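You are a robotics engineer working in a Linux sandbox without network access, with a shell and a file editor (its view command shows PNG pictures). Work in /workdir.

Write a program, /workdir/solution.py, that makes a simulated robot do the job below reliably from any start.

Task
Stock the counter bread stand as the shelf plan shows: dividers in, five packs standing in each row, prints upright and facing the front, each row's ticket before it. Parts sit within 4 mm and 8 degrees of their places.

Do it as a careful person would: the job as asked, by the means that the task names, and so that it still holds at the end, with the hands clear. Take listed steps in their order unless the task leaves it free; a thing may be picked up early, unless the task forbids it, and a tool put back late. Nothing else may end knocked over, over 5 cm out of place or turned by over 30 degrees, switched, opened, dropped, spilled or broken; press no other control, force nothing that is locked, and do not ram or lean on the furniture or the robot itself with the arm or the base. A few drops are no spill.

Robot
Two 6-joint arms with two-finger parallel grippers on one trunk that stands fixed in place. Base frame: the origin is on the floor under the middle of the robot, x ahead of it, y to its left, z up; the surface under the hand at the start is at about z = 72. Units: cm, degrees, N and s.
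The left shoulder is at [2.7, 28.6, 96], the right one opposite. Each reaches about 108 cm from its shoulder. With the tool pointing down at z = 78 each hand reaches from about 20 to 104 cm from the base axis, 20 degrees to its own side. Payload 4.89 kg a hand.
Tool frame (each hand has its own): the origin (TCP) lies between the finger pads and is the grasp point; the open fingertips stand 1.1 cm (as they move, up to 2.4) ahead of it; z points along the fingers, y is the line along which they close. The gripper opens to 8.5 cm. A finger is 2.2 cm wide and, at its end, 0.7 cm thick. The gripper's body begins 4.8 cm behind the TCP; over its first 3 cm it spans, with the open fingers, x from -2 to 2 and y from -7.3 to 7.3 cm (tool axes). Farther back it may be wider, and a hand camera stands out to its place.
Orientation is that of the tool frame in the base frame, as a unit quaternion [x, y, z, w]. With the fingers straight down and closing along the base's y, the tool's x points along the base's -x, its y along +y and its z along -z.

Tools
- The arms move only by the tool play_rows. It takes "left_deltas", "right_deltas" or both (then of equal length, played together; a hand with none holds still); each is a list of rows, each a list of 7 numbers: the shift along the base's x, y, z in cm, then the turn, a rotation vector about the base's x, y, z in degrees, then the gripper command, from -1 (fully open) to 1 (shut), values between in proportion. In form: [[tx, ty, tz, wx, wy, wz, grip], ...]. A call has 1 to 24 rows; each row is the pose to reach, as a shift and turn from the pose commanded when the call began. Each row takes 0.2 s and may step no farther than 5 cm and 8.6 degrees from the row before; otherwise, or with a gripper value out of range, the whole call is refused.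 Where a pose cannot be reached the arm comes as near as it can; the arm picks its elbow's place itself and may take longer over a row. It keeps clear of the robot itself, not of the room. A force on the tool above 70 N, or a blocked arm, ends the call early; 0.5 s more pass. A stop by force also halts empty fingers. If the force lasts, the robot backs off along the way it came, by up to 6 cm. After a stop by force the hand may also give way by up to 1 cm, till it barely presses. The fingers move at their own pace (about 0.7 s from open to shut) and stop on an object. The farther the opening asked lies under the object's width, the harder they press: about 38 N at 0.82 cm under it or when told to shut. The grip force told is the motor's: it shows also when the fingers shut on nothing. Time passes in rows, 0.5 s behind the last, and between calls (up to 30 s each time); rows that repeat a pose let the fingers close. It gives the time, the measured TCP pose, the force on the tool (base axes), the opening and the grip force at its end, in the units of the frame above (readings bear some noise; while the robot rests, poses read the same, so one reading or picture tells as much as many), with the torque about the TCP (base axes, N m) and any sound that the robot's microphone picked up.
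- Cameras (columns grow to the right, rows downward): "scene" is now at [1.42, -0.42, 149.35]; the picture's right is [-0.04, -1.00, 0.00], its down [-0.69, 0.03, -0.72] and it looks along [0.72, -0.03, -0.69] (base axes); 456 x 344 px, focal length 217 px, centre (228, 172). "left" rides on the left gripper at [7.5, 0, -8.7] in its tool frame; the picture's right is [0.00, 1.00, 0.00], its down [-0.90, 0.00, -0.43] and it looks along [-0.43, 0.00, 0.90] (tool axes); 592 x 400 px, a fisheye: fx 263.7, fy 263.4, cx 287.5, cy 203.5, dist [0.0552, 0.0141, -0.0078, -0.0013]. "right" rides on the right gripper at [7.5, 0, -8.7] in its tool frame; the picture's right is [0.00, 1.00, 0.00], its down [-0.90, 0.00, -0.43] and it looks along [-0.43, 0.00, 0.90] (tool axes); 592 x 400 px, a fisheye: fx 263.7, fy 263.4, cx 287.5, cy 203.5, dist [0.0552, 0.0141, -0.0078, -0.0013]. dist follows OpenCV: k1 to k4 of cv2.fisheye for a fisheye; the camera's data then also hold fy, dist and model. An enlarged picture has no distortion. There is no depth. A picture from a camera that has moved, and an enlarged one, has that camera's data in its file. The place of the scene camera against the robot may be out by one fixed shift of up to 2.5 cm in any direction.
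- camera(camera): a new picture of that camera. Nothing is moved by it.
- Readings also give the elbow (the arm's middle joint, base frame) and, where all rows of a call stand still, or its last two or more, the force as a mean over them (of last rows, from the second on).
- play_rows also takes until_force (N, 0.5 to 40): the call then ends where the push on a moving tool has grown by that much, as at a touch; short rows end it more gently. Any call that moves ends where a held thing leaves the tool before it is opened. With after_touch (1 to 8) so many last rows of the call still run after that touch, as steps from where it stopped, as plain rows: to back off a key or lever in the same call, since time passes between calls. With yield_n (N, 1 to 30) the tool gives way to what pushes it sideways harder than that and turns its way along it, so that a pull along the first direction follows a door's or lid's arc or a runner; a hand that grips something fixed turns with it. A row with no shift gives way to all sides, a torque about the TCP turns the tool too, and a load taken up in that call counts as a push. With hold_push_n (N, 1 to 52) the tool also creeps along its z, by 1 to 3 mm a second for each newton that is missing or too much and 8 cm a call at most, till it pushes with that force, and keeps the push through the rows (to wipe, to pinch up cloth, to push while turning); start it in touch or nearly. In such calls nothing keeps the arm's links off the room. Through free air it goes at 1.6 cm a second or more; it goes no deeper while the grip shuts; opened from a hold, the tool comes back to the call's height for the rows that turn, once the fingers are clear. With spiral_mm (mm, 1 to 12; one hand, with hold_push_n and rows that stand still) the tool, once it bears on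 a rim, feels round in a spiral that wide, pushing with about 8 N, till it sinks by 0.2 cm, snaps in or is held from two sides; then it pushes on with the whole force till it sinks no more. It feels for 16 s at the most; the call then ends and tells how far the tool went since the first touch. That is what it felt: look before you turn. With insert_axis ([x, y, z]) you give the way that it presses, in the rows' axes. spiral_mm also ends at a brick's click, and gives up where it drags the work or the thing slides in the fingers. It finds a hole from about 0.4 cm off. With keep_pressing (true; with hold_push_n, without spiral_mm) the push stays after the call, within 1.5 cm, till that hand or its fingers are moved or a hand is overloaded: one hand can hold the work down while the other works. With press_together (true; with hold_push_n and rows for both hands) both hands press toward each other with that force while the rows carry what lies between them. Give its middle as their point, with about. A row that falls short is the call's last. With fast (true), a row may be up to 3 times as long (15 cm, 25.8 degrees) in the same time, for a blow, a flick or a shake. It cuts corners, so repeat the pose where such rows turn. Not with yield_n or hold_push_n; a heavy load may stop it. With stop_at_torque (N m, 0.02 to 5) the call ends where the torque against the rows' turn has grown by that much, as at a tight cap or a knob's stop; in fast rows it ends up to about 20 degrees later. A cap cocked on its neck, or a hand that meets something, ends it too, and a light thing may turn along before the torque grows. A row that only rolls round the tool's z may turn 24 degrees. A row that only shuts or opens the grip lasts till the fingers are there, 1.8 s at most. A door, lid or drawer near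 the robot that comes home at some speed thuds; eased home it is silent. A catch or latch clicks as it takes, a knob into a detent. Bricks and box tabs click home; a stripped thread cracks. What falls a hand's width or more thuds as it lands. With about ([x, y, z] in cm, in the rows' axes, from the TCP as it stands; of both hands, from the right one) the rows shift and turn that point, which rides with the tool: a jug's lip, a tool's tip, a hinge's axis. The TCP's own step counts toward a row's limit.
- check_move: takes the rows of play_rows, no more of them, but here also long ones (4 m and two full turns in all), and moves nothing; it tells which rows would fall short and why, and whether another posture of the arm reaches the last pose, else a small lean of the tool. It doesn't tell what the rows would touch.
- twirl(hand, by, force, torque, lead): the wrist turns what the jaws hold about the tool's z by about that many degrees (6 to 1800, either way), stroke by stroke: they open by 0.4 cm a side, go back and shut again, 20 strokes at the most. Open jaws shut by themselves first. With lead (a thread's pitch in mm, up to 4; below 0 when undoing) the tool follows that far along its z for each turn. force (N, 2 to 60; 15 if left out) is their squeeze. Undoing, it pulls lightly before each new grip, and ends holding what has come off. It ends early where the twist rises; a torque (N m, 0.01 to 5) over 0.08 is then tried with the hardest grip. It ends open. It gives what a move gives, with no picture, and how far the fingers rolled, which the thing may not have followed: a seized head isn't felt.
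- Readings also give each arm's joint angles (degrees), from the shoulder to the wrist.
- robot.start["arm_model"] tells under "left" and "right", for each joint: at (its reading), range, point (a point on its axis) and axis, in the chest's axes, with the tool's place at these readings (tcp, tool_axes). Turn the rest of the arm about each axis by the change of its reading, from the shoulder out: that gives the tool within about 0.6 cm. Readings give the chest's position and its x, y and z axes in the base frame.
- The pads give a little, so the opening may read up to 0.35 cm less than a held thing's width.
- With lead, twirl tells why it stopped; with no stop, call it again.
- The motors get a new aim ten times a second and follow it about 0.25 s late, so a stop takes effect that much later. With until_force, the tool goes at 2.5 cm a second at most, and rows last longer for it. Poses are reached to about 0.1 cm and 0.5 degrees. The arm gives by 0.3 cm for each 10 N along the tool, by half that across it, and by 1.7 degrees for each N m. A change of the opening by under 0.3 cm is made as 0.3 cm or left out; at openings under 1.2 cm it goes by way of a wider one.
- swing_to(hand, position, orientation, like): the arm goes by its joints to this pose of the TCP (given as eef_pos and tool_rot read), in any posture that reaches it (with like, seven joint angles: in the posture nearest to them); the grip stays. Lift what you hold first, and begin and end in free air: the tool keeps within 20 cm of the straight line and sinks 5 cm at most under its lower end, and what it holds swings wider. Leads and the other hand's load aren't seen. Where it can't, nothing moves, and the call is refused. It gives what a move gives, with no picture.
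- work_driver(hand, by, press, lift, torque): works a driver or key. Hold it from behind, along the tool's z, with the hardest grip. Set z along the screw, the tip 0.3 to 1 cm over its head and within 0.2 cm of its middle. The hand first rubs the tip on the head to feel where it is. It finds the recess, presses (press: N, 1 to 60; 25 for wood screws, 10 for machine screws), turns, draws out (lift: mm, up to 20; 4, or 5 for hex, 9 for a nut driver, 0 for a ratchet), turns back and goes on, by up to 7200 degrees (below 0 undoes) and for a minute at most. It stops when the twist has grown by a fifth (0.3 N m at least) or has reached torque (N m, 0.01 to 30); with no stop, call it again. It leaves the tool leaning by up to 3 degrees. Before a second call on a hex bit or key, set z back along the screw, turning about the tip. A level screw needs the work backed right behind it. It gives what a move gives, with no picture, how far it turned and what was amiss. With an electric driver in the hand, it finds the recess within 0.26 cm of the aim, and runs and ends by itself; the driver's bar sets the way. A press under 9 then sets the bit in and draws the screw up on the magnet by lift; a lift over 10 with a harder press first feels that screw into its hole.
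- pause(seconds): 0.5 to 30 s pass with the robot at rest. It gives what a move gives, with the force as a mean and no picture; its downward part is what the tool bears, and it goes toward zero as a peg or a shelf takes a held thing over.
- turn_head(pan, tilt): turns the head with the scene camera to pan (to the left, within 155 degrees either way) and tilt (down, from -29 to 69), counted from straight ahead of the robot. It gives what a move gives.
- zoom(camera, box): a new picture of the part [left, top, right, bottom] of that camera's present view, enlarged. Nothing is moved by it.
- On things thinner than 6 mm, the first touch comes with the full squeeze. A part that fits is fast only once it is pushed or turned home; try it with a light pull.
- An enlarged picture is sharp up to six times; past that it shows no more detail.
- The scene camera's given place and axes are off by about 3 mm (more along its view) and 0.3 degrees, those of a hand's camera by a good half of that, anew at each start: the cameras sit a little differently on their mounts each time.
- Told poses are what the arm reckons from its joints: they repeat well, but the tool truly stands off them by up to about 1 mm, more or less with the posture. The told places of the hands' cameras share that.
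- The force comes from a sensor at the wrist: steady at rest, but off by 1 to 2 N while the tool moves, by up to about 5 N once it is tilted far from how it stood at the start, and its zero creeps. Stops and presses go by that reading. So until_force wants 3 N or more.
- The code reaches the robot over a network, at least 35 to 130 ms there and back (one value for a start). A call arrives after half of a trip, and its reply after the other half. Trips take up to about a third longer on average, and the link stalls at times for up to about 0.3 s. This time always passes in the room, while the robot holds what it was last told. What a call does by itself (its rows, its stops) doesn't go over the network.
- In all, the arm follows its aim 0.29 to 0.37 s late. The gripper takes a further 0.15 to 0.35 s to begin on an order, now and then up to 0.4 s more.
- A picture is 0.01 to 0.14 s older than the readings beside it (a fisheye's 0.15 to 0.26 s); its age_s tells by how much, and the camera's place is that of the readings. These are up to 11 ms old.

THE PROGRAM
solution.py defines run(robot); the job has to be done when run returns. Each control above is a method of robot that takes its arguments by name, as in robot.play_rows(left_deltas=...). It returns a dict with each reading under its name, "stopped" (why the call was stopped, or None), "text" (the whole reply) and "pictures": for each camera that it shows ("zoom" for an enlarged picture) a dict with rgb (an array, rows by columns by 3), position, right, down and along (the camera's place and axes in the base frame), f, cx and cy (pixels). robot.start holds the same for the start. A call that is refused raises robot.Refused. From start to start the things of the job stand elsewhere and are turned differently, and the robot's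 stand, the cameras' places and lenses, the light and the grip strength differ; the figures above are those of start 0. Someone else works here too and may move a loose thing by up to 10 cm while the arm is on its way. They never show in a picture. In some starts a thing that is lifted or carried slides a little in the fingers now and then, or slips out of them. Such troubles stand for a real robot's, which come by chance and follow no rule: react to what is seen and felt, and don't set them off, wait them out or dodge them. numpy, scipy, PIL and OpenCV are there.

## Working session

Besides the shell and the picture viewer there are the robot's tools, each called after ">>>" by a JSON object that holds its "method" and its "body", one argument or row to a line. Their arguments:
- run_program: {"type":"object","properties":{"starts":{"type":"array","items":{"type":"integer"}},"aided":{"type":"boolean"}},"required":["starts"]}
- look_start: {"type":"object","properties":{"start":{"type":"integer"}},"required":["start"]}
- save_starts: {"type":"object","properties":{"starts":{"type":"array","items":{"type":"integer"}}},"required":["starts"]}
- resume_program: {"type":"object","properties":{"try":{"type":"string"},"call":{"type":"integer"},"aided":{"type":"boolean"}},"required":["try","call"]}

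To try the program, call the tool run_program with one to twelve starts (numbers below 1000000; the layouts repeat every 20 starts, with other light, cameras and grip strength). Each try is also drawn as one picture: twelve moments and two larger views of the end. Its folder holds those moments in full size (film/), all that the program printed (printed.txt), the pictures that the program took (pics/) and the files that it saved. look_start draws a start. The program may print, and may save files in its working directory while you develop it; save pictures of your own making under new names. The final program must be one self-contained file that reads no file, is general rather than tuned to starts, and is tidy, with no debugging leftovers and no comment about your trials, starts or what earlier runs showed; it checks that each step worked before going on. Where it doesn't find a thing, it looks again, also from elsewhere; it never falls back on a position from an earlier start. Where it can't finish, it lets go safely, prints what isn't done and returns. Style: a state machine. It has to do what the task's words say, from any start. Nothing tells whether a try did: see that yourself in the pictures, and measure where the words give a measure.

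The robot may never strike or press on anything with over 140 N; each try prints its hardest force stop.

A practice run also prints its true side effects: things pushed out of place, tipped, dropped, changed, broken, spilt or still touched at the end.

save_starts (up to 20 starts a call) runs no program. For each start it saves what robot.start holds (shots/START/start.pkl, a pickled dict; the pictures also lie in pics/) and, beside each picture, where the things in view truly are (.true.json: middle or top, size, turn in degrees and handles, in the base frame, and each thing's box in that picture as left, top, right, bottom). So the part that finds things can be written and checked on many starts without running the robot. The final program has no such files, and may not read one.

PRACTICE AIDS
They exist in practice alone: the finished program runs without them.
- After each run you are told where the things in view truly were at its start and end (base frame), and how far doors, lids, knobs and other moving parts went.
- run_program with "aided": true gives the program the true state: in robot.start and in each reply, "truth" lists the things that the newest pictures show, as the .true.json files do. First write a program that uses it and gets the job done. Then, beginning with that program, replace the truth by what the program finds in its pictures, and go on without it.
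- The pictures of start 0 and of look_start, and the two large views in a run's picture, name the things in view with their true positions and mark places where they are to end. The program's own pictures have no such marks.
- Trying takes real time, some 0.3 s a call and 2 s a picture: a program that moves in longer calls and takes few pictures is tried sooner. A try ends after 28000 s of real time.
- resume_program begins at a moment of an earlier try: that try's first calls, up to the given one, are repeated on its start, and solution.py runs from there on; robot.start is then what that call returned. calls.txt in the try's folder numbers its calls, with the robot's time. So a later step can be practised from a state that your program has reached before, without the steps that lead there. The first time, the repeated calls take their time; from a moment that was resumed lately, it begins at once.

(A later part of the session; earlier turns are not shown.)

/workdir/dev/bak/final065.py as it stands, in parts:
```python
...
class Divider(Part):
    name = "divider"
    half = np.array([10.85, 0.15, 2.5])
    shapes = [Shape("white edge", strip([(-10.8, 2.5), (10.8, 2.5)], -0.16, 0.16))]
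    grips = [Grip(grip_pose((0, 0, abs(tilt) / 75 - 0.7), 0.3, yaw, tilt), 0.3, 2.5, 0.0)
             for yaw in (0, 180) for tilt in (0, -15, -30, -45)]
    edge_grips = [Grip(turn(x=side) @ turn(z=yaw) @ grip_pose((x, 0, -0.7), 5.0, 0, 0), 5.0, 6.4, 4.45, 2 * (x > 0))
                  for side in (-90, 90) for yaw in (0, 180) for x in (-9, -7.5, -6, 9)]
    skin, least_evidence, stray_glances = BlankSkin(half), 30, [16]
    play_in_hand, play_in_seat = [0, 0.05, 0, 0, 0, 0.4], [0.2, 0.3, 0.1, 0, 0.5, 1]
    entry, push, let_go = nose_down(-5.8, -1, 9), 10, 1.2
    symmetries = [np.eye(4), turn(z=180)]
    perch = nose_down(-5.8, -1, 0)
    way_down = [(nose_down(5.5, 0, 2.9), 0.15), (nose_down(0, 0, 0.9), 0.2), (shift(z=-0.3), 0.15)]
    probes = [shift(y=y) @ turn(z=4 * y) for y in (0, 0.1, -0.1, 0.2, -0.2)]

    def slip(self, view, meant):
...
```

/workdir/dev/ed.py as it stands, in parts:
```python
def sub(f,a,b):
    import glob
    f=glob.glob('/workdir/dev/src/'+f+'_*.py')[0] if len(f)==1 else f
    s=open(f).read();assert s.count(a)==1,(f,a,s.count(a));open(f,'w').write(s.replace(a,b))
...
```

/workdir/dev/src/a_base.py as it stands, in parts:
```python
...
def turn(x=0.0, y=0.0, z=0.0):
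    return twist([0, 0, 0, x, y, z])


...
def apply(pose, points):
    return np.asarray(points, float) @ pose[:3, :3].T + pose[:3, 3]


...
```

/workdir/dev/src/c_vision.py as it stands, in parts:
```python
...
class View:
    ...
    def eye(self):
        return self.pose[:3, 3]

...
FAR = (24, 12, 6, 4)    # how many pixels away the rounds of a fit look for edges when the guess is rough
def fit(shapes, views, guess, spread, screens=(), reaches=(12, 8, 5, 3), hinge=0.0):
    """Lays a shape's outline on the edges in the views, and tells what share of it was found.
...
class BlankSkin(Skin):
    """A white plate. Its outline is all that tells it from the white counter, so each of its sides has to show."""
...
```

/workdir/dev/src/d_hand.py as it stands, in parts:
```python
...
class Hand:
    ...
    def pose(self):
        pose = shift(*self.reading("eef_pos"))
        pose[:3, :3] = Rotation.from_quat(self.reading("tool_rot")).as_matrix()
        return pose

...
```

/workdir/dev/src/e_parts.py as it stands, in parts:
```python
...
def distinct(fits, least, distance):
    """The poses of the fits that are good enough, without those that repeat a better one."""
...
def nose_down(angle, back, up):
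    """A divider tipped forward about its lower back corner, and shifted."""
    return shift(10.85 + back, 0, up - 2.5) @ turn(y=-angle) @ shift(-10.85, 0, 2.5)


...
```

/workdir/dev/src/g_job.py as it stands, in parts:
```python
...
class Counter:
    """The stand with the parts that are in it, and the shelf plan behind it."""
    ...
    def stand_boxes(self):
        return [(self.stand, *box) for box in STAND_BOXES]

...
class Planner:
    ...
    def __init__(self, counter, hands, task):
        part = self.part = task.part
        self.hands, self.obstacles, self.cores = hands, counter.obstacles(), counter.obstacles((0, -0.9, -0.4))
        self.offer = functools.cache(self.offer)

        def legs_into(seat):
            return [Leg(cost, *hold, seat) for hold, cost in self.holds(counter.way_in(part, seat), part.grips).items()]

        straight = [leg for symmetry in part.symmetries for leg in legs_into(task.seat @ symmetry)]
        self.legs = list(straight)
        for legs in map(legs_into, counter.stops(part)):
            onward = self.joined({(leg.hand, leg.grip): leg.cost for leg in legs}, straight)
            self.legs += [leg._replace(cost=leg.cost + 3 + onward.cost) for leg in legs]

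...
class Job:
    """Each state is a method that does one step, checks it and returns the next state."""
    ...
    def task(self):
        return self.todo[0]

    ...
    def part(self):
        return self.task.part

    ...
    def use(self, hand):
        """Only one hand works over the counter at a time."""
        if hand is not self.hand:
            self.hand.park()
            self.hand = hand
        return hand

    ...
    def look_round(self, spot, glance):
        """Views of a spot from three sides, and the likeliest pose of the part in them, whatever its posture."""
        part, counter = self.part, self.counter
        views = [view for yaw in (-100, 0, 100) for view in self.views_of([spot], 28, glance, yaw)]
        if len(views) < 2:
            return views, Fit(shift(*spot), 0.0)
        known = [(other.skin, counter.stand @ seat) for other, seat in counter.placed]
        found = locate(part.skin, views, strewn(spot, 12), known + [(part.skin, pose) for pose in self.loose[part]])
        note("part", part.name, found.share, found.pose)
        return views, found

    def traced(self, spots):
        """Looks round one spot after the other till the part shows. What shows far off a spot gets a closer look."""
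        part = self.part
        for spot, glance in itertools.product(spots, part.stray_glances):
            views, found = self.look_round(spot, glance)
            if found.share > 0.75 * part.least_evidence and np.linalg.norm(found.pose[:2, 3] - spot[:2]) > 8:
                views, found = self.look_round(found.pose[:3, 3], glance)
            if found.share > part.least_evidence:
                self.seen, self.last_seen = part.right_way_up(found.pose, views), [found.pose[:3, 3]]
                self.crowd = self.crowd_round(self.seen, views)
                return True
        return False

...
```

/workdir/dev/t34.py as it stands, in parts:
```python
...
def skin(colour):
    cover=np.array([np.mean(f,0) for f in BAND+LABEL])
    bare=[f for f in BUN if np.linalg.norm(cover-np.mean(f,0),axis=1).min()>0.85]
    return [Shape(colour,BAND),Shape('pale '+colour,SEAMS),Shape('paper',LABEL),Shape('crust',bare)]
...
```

```bash
cd /workdir/dev && cat src/e_parts.py
```

```text
# ---------------------------------------------------------------- the kinds of part

@dataclasses.dataclass(frozen=True, eq=False)
class Grip:
    """The tool's pose in the part's axes, the part's width there, and the openings before and in the hold."""

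    pose: np.ndarray
    width: float
    ajar: float
    ask: float
    cost: float = 0.0
    soft: bool = False


def grip_pose(tip, width, yaw, tilt):
    """The tool coming from above with its fingertips at a point of the part, tilted in the plane of its pads."""
    return shift(*tip) @ turn(z=yaw) @ FINGERS_DOWN @ turn(y=tilt) @ shift(z=-tip_reach(width))


FINGERTIPS = [Grip(grip_pose((0, 0, 0), 0, yaw, tilt), 0.0, 0.0, 0.0) for yaw in (-90, 90) for tilt in (0, -25, 25)]


def distinct(fits, least, distance):
    """The poses of the fits that are good enough, without those that repeat a better one."""
    poses = []
    for pose, share in best_first(fits):
        if share >= least and all(apart(pose, other)[0] > distance for other in poses):
            poses.append(pose)
    return poses


class Part:
    """What the kinds of part have in common. Each kind gives:

    half: half its size; shapes: its outlines as it stands; skin: its paints on all sides;
    grips: the ways to hold it for setting it down; edge_grips: the ways to take it up when it has fallen over;
    play_in_hand, play_in_seat: how far its pose may be off there;
    entry: its offset from the seat where it is still free; way_down: the offsets from there on, with their pace;
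    push: the force that ends that way; probes: sideways shifts to try in turn if it catches;
    leeway: how much higher it may stop after each catch, which turns it in the fingers;
    let_go: by how much the fingers open from it; least_share, least_evidence: what it takes to count as seen;
    glance: how far off the vertical it is best seen as it stands; stray_glances: those to try when it has fallen."""

    symmetries = [np.eye(4)]
    glance, stray_glances, least_share, leeway = 13, [25], 0.3, 0.0

    def fit_in_hand(self, view, guess):
        return fit(self.shapes, [view], guess, self.play_in_hand, reaches=FAR, hinge=0.8)

    def box(self, pose, margin=0.0):
        return pose, -self.half - margin, self.half + margin

    def body(self, pose):
        return filled(*self.box(pose))

    def stray_grips(self, pose):
        return self.grips + self.edge_grips

    def cramped(self, pose, crowd):
        """How much of a crowd of points would be in the way of the fingers."""
        margin = 1.0 * (self.half > self.half.min())
        return count_inside(crowd, [self.box(pose, margin), self.box(pose, 3 * margin)])

    def right_way_up(self, pose, views):
        """The pose, or else one that looks nearly the same and fits the views better."""
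        return pose

    def as_gripped(self, pose):
        """The pose that the part takes when the fingers close on it; what looks nearly upright or flat is so."""
        angles = roll_and_lean(pose)
        square = 90 * np.round(angles / 90)
        roll, lean = np.where(np.abs(angles - square) < (4, 10), square, angles)
        return levelled(pose) @ turn(x=roll) @ turn(y=lean)

    def as_set_down(self, seat):
        return seat

    def is_in(self, seat, pose):
        return any(near(seat @ symmetry, pose, 0.55, 8) for symmetry in self.symmetries)


def nose_down(angle, back, up):
    """A divider tipped forward about its lower back corner, and shifted."""
    return shift(10.85 + back, 0, up - 2.5) @ turn(y=-angle) @ shift(-10.85, 0, 2.5)


class Divider(Part):
    name = "divider"
    half = np.array([10.85, 0.15, 2.5])
    shapes = [Shape("white edge", strip([(-10.8, 2.5), (10.8, 2.5)], -0.16, 0.16))]
    grips = [Grip(grip_pose((0, 0, abs(tilt) / 75 - 0.7), 0.3, yaw, tilt), 0.3, 2.5, 0.0)
             for yaw in (0, 180) for tilt in (0, -15, -30, -45)]
    edge_grips = [Grip(turn(x=side) @ turn(z=yaw) @ grip_pose((x, 0, -0.7), 5.0, 0, 0), 5.0, 6.4, 4.45, 2 * (x > 0))
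                  for side in (-90, 90) for yaw in (0, 180) for x in (-9, -7.5, -6, 9)]
    skin, least_evidence, stray_glances = BlankSkin(half), 30, [16, 38]
    play_in_hand, play_in_seat = [0, 0.05, 0, 0, 0, 0.4], [0.2, 0.3, 0.1, 0, 0.5, 1]
    entry, push, let_go = nose_down(-5.8, -1, 9), 10, 1.2
    symmetries = [np.eye(4), turn(z=180)]
    perch = nose_down(-5.8, -1, 0)
    way_down = [(nose_down(5.5, 0, 2.9), 0.15), (nose_down(0, 0, 0.9), 0.2), (shift(z=-0.3), 0.15)]
    probes = [shift(y=y) @ turn(z=4 * y) for y in (0, 0.1, -0.1, 0.2, -0.2)]

    def slip(self, view, meant):
        """How far a view of its face shows it shifted and turned about the pads; not at all if it doesn't show."""
        guesses = [meant @ shift(z=-slid) @ turn(y=tipped) for slid in (0, 1.5) for tipped in range(-30, 31, 10)]
        fits = [fit(self.skin.shapes, [view], guess, [1.5, 0, 1.5, 0, 10, 0], reaches=FAR) for guess in guesses]
        pose = best_first([Fit(meant, 0.5), *fits])[0].pose
        return untwist(shift(z=-1.5) @ inverse(meant) @ pose @ shift(z=1.5))

    def stray_grips(self, pose):
        """Under one that leans far over there is no room for a finger."""
        return self.edge_grips if abs(pose[2, 1]) > 0.65 else super().stray_grips(pose)

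    def cramped(self, pose, crowd):
        """One free end is enough."""
        rooms = np.array([(1.5, 2.5, 4.3), (2.5, 2.5, 5.2)])
        return 4 * min(count_inside(crowd, [(pose @ shift(x), -room, room) for room in rooms]) for x in (-9, 9))

    def right_way_up(self, pose, views):
        return pose if pose[2, 2] > 0 else pose @ turn(x=180)

    def as_gripped(self, pose):
        return pose

    def clues(self, view):
        """Wood that is far from all print comes first."""
        prints = [spot for paint in (*COLOURS, "yellow") for spot in view.spots(paint, TABLE_Z + 4, 4)]
        return sorted(view.spots("wood", TABLE_Z + 2, 10),
                      key=lambda spot: -min([12, *(np.linalg.norm(spot - other) for other in prints)]))[:3]

    def sightings(self, view, expected=None):
        """Top edges that stand over a wooden rack."""
        gleam = (view.mask("white edge") > 0.5).astype(np.uint8)
        lines = cv2.HoughLinesP(gleam, 1, np.pi / 360, 50, minLineLength=60, maxLineGap=6)
        fits = []
        for line in [] if lines is None else lines.reshape(-1, 2, 2):
            ends = view.onto(line, TABLE_Z + 5.8)
            if not (on_counter(ends).all() and view.shows(ends).any()):
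                continue
            guess = frame((ends[1] - ends[0]) * np.sign(ends[1, 0] - ends[0, 0] + 1e-6), UP, ends.mean(0) - 2.5 * UP)
            along = np.arange(-16, 16, 0.25)
            beside = apply(guess, [[(x, y, -1.3) for x in along] for y in (-1.0, -0.6, 0.6, 1.0)])
            wooden = along[sample(view.mask("wood"), view.project(beside)).max(0) > 0.5]
            if len(wooden) > 24 and np.ptp(wooden) < 13:
                guess = guess @ shift(x=wooden.min() + 5)
                if not any(near(guess, found.pose, 0.6, 1) for found in fits):
                    fits.append(fit(self.shapes, [view], guess, [0.5, 1, 0, 0, 0, 4], reaches=(8, 5, 3)))
        poses = distinct([found for found in fits if self.overhangs(view, found.pose)], 0.4, 2.5)
        return sorted(poses, key=lambda pose: abs(pose[1, 3]) if expected is None else apart(pose, expected)[0])

    def overhangs(self, view, pose):
        """Whether the top edge also stands out from the bare counter, as no gap between two things does."""
        lines = apply(pose, [[(x, y, 2.5) for x in np.arange(-10.5, 10.6, 0.25)] for y in (-0.6, 0, 0.6)])
        bare = sample(view.colour, view.project(lines)).min(axis=(0, 2)) > 0.5
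        gleaming = sample(view.mask("white edge"), view.project(lines))[1] > 0.5
        return np.sum(bare & gleaming & view.shows(lines[1])) > 10


def askew(yaw, lean, up):
    """A pack turned and leant about its bottom, and lifted. Turned, it is shorter than its row is wide."""
    return shift(0, -yaw / 130, up - 3.3) @ turn(z=yaw) @ turn(y=lean) @ shift(z=3.3)


CARTON_PITCH = 5.17
THICKNESS = {"green": 3.48, "blue": 3.40, "pink": 3.47}


class Pack(Part):
    half = np.array([1.75, 5.85, 3.3])
    edge_grips = [Grip(turn(y=side) @ grip_pose((0, y, z), 6.9, yaw, tilt), 6.9, 8.2, 6.65, cost, soft=True)
                  for side in (-90, 90) for y in (-1.3, 1.3) for yaw in (-90, 90)
                  for z, slant, cost in ((-1.2, 20, 0), (-1.2, 12, 0), (-0.6, 7, 3)) for tilt in (-slant, slant)]
    least_share, least_evidence, leeway = 0.5, 18, 0.8
    play_in_hand, play_in_seat = [0.03, 0.06, 0.5, 0.8, 12, 0.5], [1.0, 0.4, 0.05, 1, 10, 5]
    entry, push, let_go = askew(-20, -4, 7.2), 4, 0.55
    way_down = [(askew(-20, -4, 6.9), 0.4), (askew(-20, -7, 2.9), 0.45), (askew(0, -7, 1.2), 0.25),
                (askew(0, -7, 0.5), 0.35), (askew(0, -7, -0.2), 0.15)]
    probes = [shift(x, y) for x, y in ((0, 0), (-0.2, 0), (-0.3, -0.3), (-0.3, 0.3))]

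    def __init__(self, colour):
        self.name, self.colour = f"{colour} pack", colour
        ask = THICKNESS[colour] - PINCH
        self.grips = [Grip(grip_pose((0, 0, abs(tilt) / 70 - 0.2), 3.5, yaw, tilt), 3.48, 5.3, ask, cost, soft=True)
                      for yaw, cost in ((-90, 0), (90, 1.5)) for tilt in (0, -9, 9, -17, 17, -24, 24, -31, 31)]
        self.shapes = [Shape(colour, BAND), Shape((colour, "crust"), BAND, BUN)]
        self.skin = Skin(Shape(colour, BAND), Shape(f"{colour} seam", SEAMS), Shape("label", LABEL),
                         Shape(f"{colour} bun", uncovered(BUN, BAND + LABEL, 0.85)),
                         Shape("film", uncovered(FILM, BAND + LABEL, 0.7)))

    def fit_in_hand(self, view, guess):
        """One that has caught on something may have rolled between the pads."""
        guesses = [guess @ shift(z=0.8) @ turn(x=roll) @ shift(z=-0.8) for roll in (0, -20, 20)]
        rolled = best_first(fit(self.shapes, [view], each, [0.03, 0.3, 0.5, 6, 12, 0.5], reaches=FAR, hinge=0.8)
                            for each in guesses)[0]
        level = super().fit_in_hand(view, guess)
        return rolled if rolled.share > level.share + 0.12 else level

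    def clues(self, view):
        spots = view.spots(self.colour, TABLE_Z + 5.5, 8)
        return [np.mean([other for other in spots if np.linalg.norm(other - spot) < 16], axis=0) for spot in spots]

    def sightings(self, view, expected=None):
        """Standing packs; those with none in front of them come first."""
        def has_bun(pose):
            return view.painted("crust", apply(pose, [(-0.3, y, 1.2) for y in np.linspace(-2.5, 0.3, 8)])) > 0.5

        def found_from(guesses, radius, lean, yaw):
            return search(self.shapes, view, guesses, radius, [2, 2, 0.1, 0.5, lean, yaw], 20, has_bun)

        poses = [] if expected is None else distinct(found_from([expected], 1.5, 8, 5), 0.5, 3.0)
        if not poses:
            spots = view.spots(self.colour, TABLE_Z + 5.7, 4)
            guesses = headed_all_ways(spots, shift(0.8, -2.3, -2) @ turn(y=12), 20)
            poses = distinct(found_from(guesses, 2.5, 5, 15), 0.42, 3.0)
        column = [levelled(pose) @ shift(x=CARTON_PITCH * place) @ turn(y=lean)
                  for pose in poses[:1] for place in range(-4, 2) for lean in (15, 0, 30, -15)]
        poses = distinct(found_from(poses + column, 1.5, 8, 4), 0.5, 3.0)
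        return sorted(poses, key=lambda pose: sum((inverse(pose) @ other)[0, 3] < -1 for other in poses))

    def body(self, pose):
        points = super().body(np.eye(4))
        return apply(pose, points[np.sum(np.abs(points / self.half) ** 3, axis=1) < 1])

    def as_gripped(self, pose):
        """The fingers rock a leaning pack upright; one that has tipped far over they right only in part."""
        roll, lean = roll_and_lean(pose)
        if abs(lean) > 62:
            return super().as_gripped(pose)
        rolled = levelled(pose) @ turn(x=roll if abs(roll) > 4 else 0)
        if -12 < lean < 36:
            return rolled @ shift(x=np.interp(lean, (-12, 16, 36), (0.48, -0.63, -0.1)))
        return rolled @ turn(y=np.clip(0.75 * lean, -33, 33))

    def as_set_down(self, seat):
        """Upright on the place of its bottom, which leaves room for a finger behind it."""
        return levelled(seat) @ shift(x=-3.4 * np.sin(np.radians(roll_and_lean(seat)[1])))

    def is_in(self, seat, pose):
        """Whether it stands on its place, however it leans."""
        foot = untwist(inverse(self.as_set_down(seat)) @ self.as_set_down(pose))
        return bool(np.all(np.abs([*foot[:3], *roll_and_lean(pose), foot[5]]) < (1.1, 0.9, 0.6, 8, 38, 9)))


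class Ticket(Part):
    half = np.array([0.2, 2.8, 2.2])
    grips = ([Grip(grip_pose((0, 0, 0.3), 0.4, yaw, tilt), 0.4, 1.8, 0.0)
              for yaw in (-90, 90) for tilt in (0, -15, 15, -30, 30, 45)]
             + [Grip(grip_pose((0, 0, 1.0), 0, 0, tilt) @ shift(z=1.8), 5.6, 6.6, 5.3, 4)
                for tilt in (-15, -25, -35, -45)])
    edge_grips = ([Grip(turn(y=side * slant) @ grip_pose((0, 0, -0.7), 5.6, yaw, 0), 5.6, 6.8, 5.3)
                   for side in (-1, 1) for slant in (75, 90, 120) for yaw in (0, 180)]
                  + [Grip(turn(y=side) @ grip_pose((0, y, -0.7), 4.4, yaw, 0), 4.4, 5.6, 4.1, 3)
                     for side in (-90, 90) for y in (-2.1, 0, 2.1) for yaw in (-90, 90)]
                  + [Grip(turn(x=side * slant) @ grip_pose((0, 0, 1.65), 0.4, yaw, 0), 0.4, 1.8, 0.0)
                     for side in (-1, 1) for slant in (90, 135) for yaw in (-90, 90)])
    least_evidence = 7
    play_in_hand, play_in_seat = [0.05, 0.25, 1, 1, 1, 1], [0.2, 0.4, 0.4, 6, 5, 1.5]
    entry, push, let_go = shift(z=2.8), 6, 0.9
    way_down = [(shift(z=2.0), 0.2), (shift(z=-0.4), 0.15)]
    probes = [shift(x, y) for x, y in ((0, 0), (0, 0.2), (0, -0.2), (0.17, 0), (-0.17, 0))]
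    glance, stray_glances = 38, [38, 13]

    def __init__(self, colour):
        self.name, self.colour = f"{colour} ticket", colour
        self.shapes = [Shape((colour, "yellow"), cuboid((-0.2, -2.8, -1.1), self.half), points=4),
                       Shape("yellow", plate(-2.58, 2.58, -1.1, 1.0, -0.2))]
        across = np.linspace(-2.8, 2.8, 9)
        edges = [cuboid((-0.2, y, z), (0.2, y + 1.4, z + 0.01)) for y in across[:-1:2] for z in (-2.2, 2.2)]
        self.skin = Skin(Shape(colour, *edges, tiles(across, np.linspace(-2.2, 2.2, 7), 0.2),
                               tiles(across, (1.05, 1.6, 2.2), -0.2), tiles(across, (-2.2, -1.6, -1.05), -0.2)),
                         Shape("yellow", tiles(0.92 * across, np.linspace(-1.05, 1.05, 4), -0.2)))

    def fit_in_hand(self, view, guess):
        """In the hand no holder hides its foot."""
        whole = Shape((self.colour, "yellow"), cuboid(-self.half, self.half), points=4)
        return fit([whole], [view], guess, self.play_in_hand, reaches=FAR, hinge=1.2)

    def paleness(self, pose, view):
        """How pale the strip over the price is in the middle, where the lettering belongs, and at its ends."""
        pose = fit(self.shapes[1:], [view], pose, [0.3, 0.3, 0.3, 0, 0, 0], reaches=(6, 3)).pose
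        points = [[(-0.2, y, z) for z in (1.4, 1.6, 1.8)] for y in (*np.linspace(-1.2, 1.2, 13), -2.3, -2, 2, 2.3)]
        colour = sample(view.colour, view.project(apply(pose, points)))
        return [np.median(part) for part in np.split(colour.min(2) / (colour.max(2) + 1), [13])]

    def right_way_up(self, pose, views):
        view = min(views, key=lambda view: view.directions_from(pose[None])[0, 0])
        return max((pose, pose @ turn(x=180)), key=lambda way: self.paleness(way, view)[0])

    def lacks_lettering(self, pose, view):
        middle, ends = self.paleness(pose, view)
        return view.directions_from(pose[None])[0, 0] < -0.4 and middle < ends + 0.05

    def clues(self, view):
        spots = [spot for paint in ("yellow", self.colour) for spot in view.spots(paint, TABLE_Z + 3, 10)]
        return [pose[:3, 3] for pose in self.sightings(view)] + spots

    def sightings(self, view, expected=None):
        """The ticket with its price in view, or from any side if it is where it was expected."""
        def along(pose, x, z):
            return apply(pose, [(x, y, z) for y in np.linspace(-2.3, 2.3, 12)])

        guesses = [] if expected is None else [expected @ turn(z=yaw) for yaw in (0, -12, 12)]
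        fits = search(self.shapes, view, guesses, 1.5, [0.5, 0.5, 0.05, 0, 1.5, 4])
        if not distinct(fits, 0.5, 0):
            guesses = headed_all_ways(view.spots("yellow", TABLE_Z + 3, 4), np.eye(4), 15)
            guesses = [guess for guess in guesses if apply(inverse(guess), view.eye)[0] < -2]
            fits = [found for found in search(self.shapes, view, guesses, 2.5, [2, 2, 0.05, 0, 1, 10], tries=24)
                    if view.painted("yellow", along(found.pose, -0.2, 0.3)) > 0.3]
        fits = [found for found in fits if view.painted(self.colour, along(found.pose, -0.1, 2.1)) > 0.2]
        return distinct(fits, 0.5, 4.0)[:1]
```

```bash
cd /workdir/dev && cat ed.py && cat b.sh && grep -n "^def fit" -A48 src/c_vision.py
```

```text
def sub(f,a,b):
    import glob
    f=glob.glob('/workdir/dev/src/'+f+'_*.py')[0] if len(f)==1 else f
    s=open(f).read();assert s.count(a)==1,(f,a,s.count(a));open(f,'w').write(s.replace(a,b))
def between(f,a,b,new):
    import glob
    s=open(glob.glob('/workdir/dev/src/'+f+'_*.py')[0]).read();i=s.index(a);j=s.index(b,i);sub(f,s[i:j],new)
#!/bin/bash
cd /workdir/dev
if [ "$1" = final ]; then cat src/*.py | grep -v '^ *note(' > ../solution.py; else cat src/*.py z_log.py "$@" > ../solution.py; fi
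python -m pyflakes ../solution.py 2>/dev/null; python -c "import ast;ast.parse(open('/workdir/solution.py').read())"; wc -l ../solution.py
152:def fit(shapes, views, guess, spread, screens=(), reaches=(12, 8, 5, 3), hinge=0.0):
153-    """Lays a shape's outline on the edges in the views, and tells what share of it was found.
154-
155-    spread says how far the guess may be off along and about its levelled axes, which lie at the hinge's height."""
156-    pivot = levelled(guess @ shift(z=hinge))
157-    rest, spread, offset = inverse(pivot) @ guess, np.maximum(spread, 1e-3), np.zeros(6)
158-
159-    def misses(vector):
160-        return np.concatenate([outline.misses(pivot @ twist(vector) @ rest) for outline in outlines])
161-
162-    for reach in reaches:
163-        outlines = [Outline(shape, pivot @ twist(offset) @ rest, view, reach, screens)
164-                    for shape in shapes for view in views]
165-        for _ in range(3):
166-            miss = misses(offset)
167-            slopes = np.column_stack([(misses(offset + 0.01 * axis) - miss) / 0.01 for axis in np.eye(6)])
168-            weighted = slopes.T / ((reach / 3) ** 2 + miss ** 2) / 4
169-            offset -= np.linalg.solve(weighted @ slopes + np.diag(spread ** -2), weighted @ miss + offset / spread ** 2)
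170-    found = np.sum(1 / (1 + (1.5 * misses(offset) / reaches[-1]) ** 4))
171-    return Fit(pivot @ twist(offset) @ rest, found / (sum(outline.count for outline in outlines) + 3))
172-
173-
174-def slide(shape, view, guess, radius):
175-    """Shifts a guess sideways, by up to the radius, to where the shape best covers its paint."""
176-    drawn, corner = view.draw(shape, guess)
177-    if drawn.sum() < 12:
178-        return Fit(guess, 0.0)
179-    rim = cv2.dilate(drawn, np.ones((9, 9), np.uint8)) - drawn
180-    stencil = (drawn / drawn.sum() - 0.7 * rim / max(rim.sum(), 1)).astype(np.float32)
181-    middle = apply(guess, shape.middles.mean(0))
182-    reach = int(radius * view.focal / np.linalg.norm(middle - view.eye)) + 1
183-    area = cv2.warpAffine(view.mask(shape.paint), np.column_stack([np.eye(2), reach - corner]),
184-                          (drawn.shape[1] + 2 * reach, drawn.shape[0] + 2 * reach), flags=cv2.INTER_NEAREST)
185-    _, cover, _, where = cv2.minMaxLoc(cv2.matchTemplate(area, stencil, cv2.TM_CCORR))
186-    moved = view.onto(view.project(middle) + where - reach, middle[2])
187-    return Fit(shift(*(moved - middle)) @ guess, cover)
188-
189-
190-def best_first(fits):
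191-    return sorted(fits, key=lambda found: -found.share)
192-
193-
194-def search(shapes, view, guesses, radius, spread, tries=12, plausible=lambda pose: True):
195-    """Fits the shapes from the most promising guesses; the best fit comes first."""
196-    chosen = []
197-    for pose, cover in best_first(slide(shapes[0], view, guess, radius) for guess in guesses):
198-        if cover < 0.25 or len(chosen) == tries:
199-            break
200-        if plausible(pose) and not any(near(pose, other, 1.0, 5) for other in chosen):
```

```bash
cd /workdir/dev && PYTHONPATH=. python - <<'E'
from ed import sub
sub('e','BlankSkin(half), 30, [16, 38]','BlankSkin(half), 30, [16]')
sub('e','''    def right_way_up(self, pose, views):
        """The pose, or else one''','''    def lodged(self, views, seat, screens):
        """Poses in or on its seat in which it shows too little of its skin to be found by that."""
        return []

    def right_way_up(self, pose, views):
        """The pose, or else one''')
sub('e','''    def right_way_up(self, pose, views):
        return pose if pose[2, 2] > 0''','''    def lodged(self, views, seat, screens):
        """In its slots, or with either end propped up."""
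        guesses = [seat @ offset @ turn(x=roll)
                   for offset in (np.eye(4), self.perch, nose_down(15, 0.3, 5.6)) for roll in (-8, 8) if views]
        fits = [fit(self.skin.shapes, views, guess, [1, 0.5, 1, 8, 5, 2], screens, FAR) for guess in guesses]
        return distinct(fits, 0.65, 0)

    def right_way_up(self, pose, views):
        return pose if pose[2, 2] > 0''')
sub('g','''        part = self.part
        for spot, glance in itertools.product(spots, part.stray_glances):''','''        part, counter = self.part, self.counter
        for spot, glance in itertools.product(spots, part.stray_glances):''')
sub('g','''            if found.share > part.least_evidence:
                self.seen, self.last_seen = part.right_way_up(found.pose, views), [found.pose[:3, 3]]
''','''            poses = ([found.pose] if found.share > part.least_evidence
                     else part.lodged(views, counter.stand @ self.task.seat, counter.stand_boxes()))
            if poses:
                self.seen, self.last_seen = part.right_way_up(poses[0], views), [poses[0][:3, 3]]
''')
E
cat > x17.py <<'E'
_tasks=Counter.tasks
Counter.tasks=lambda s:_tasks(s)[:2]
_tu=Job.true_up
def _true_up(self):
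    _tu(self);c=self.counter;c.placed.append(self.todo.pop(0));self.use(self.hands[1])
    self.last_seen=[apply(c.stand,(1,-6.3,3))]
    return self.trace
Job.true_up=_true_up
E
./b.sh x17.py
```

```text
2135 ../solution.py
```

>>> {"method": "resume_program", "body": {
  "try": "065_start112",
  "call": 94,
  "aided": true
}}

```text
start 112: the program ran to its end; ended at 319 s after 66 calls; force stops 0; side effects: none; picture: runs/067_start112/film.png
truly, at the start (base frame, cm): counter bread stand middle [76.5, 1.0, 76.0], turned -90.0 degrees; row divider middle [71.3, -41.3, 75.3], turned -108.0 degrees; row divider middle [70.2, -44.8, 75.3], turned -108.0 degrees; fresh soft roll pack middle [58.0, -26.3, 75.7], turned -96.0 degrees; fresh soft roll pack middle [63.2, -26.9, 75.7], turned -96.0 degrees; fresh soft roll pack middle [68.4, -27.4, 75.7], turned -96.0 degrees; fresh soft roll pack middle [73.5, -27.9, 75.7], turned -96.0 degrees; fresh soft roll pack middle [78.6, -28.4, 75.7], turned -97.0 degrees; soft roll ticket middle [86.6, -42.1, 75.0], turned -96.0 degrees; fresh milk roll pack middle [65.0, 42.2, 75.7], turned -72.0 degrees; fresh milk roll pack middle [69.9, 43.8, 75.7], turned -72.0 degrees; fresh milk roll pack middle [74.9, 45.4, 75.7], turned -72.0 degrees; fresh milk roll pack middle [79.8, 47.1, 75.7], turned -72.0 degrees; fresh milk roll pack middle [84.6, 48.7, 75.7], turned -72.0 degrees; milk roll ticket middle [88.2, -27.0, 75.0], turned -96.0 degrees; fresh bean roll pack middle [68.9, 30.3, 75.7], turned -72.0 degrees
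truly, at the end (base frame, cm): counter bread stand middle [76.5, 1.0, 76.0], turned -90.0 degrees; row divider middle [78.4, -5.3, 76.9], turned -90.0 degrees; row divider middle [78.4, 7.3, 76.9], turned -90.0 degrees; fresh soft roll pack middle [58.0, -26.3, 75.7], turned -96.0 degrees; fresh soft roll pack middle [63.2, -26.9, 75.7], turned -96.0 degrees; fresh soft roll pack middle [68.4, -27.4, 75.7], turned -96.0 degrees; fresh soft roll pack middle [73.5, -27.9, 75.7], turned -96.0 degrees; fresh soft roll pack middle [78.6, -28.4, 75.7], turned -97.0 degrees; soft roll ticket middle [86.6, -42.1, 75.0], turned -96.0 degrees; fresh milk roll pack middle [65.0, 42.2, 75.7], turned -72.0 degrees; fresh milk roll pack middle [69.9, 43.8, 75.7], turned -72.0 degrees; fresh milk roll pack middle [74.9, 45.4, 75.7], turned -72.0 degrees; fresh milk roll pack middle [79.8, 47.1, 75.7], turned -72.0 degrees; fresh milk roll pack middle [84.6, 48.7, 75.7], turned -72.0 degrees; milk roll ticket middle [88.2, -27.0, 75.0], turned -96.0 degrees; fresh bean roll pack middle [68.9, 30.3, 75.7], turned -72.0 degrees
The stand is stocked.
```

```bash
cd /workdir/dev && python k.py 067_start112 | cut -c1-220 | tail -50; cat last.py slips.py
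```

```text
067_start112 trace {v10 18.9 (-15,-10,0) r-2,-136 y-89} 
approach@40 <leg right 0 0.93 0.0 0.0> grasp <seize 0.0 0.28 35.7> carry align {v11 0.8 (2,0,14) r-0,-0 y0 e0.1 t0} perch <sag 0.07> <wall 0.12> insert verify {v12 1.0 (2,-6,5) r0,0 y0 e0.2 t0} tick_off inspect finish EN
import cv2,numpy as np,glob,sys
ims=[]
for d in sorted(glob.glob(f'/workdir/runs/{sys.argv[1]}_start*'),key=lambda d:int(d.split('start')[-1])):
    f=sorted(glob.glob(d+'/pics/*_zoom.png'),key=lambda f:int(f.split('/')[-1].split('_')[0]))[-1]
    im=cv2.imread(f);h,w=im.shape[:2];im=cv2.resize(cv2.rotate(im[int(.08*h):int(.8*h)],cv2.ROTATE_180),(450,324));cv2.putText(im,d.split('_')[-1],(4,18),0,.6,(0,255,255),2);ims.append(im)
ims+=[0*ims[0]]*(-len(ims)%3)
cv2.imwrite('/tmp/m.png',np.vstack([np.hstack(ims[i:i+3]) for i in range(0,len(ims),3)]))
# finds look-rounds (three pictures from about the same height, 100 degrees apart) in runs without a log
import glob,json,sys,numpy as np,cv2
ims=[]
for d in sorted(glob.glob(f'/workdir/runs/{sys.argv[1]}_start*'),key=lambda d:int(d.split('start')[-1])):
    fs=sorted(glob.glob(d+'/pics/*_zoom.json'),key=lambda f:int(f.split('/')[-1].split('_')[0]))
    J=[json.load(open(f)) for f in fs];n=[int(f.split('/')[-1].split('_')[0]) for f in fs]
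    yaw=[np.degrees(np.arctan2(-j['right'][0],j['right'][1])) for j in J];hits=[]
    for i in range(len(J)-2):
        if J[i]['position'][2]<130 and abs(yaw[i]+100)<14 and ((abs(yaw[i+1])<14 and abs(yaw[i+2]-100)<14 and n[i+2]-n[i]<9) or (abs(yaw[i+1]-100)<8 and abs(yaw[i]+100)<8 and n[i+1]-n[i]<5 and n[i]>45)):
            if not hits or n[i]-hits[-1]>10:
                im=cv2.resize(cv2.imread(fs[i].replace('json','png')),(300,300));cv2.putText(im,f"{d.split('start')[-1]}:{n[i]}",(4,18),0,.6,(0,255,255),2);ims.append(im)
            hits.append(n[i])
    print(d.split('_')[-1],hits[:9],'scene',[f.split('/')[-1][:3] for f in sorted(glob.glob(d+'/pics/*_scene.png'))][2:])
    if len(hits)>9: ims=ims[:len(ims)-sum(1 for a,b in zip(hits,hits[1:]) if b-a>10 and b>=hits[9])]
ims=ims[:16];ims+=[0*ims[0]]*(-len(ims)%4)
cv2.imwrite('/tmp/m.png',np.vstack([np.hstack(ims[i:i+4]) for i in range(0,len(ims),4)]))
```

```bash
cd /workdir/dev && ./b.sh final && awk 'length>120' ../solution.py | wc -l && grep -n "note\b\|truth\|open(" ../solution.py; cp ../solution.py bak/final068.py; rm -rf bak/src068; cp -r src bak/src068; python last.py 065
```

```text
2033 ../solution.py
0
```

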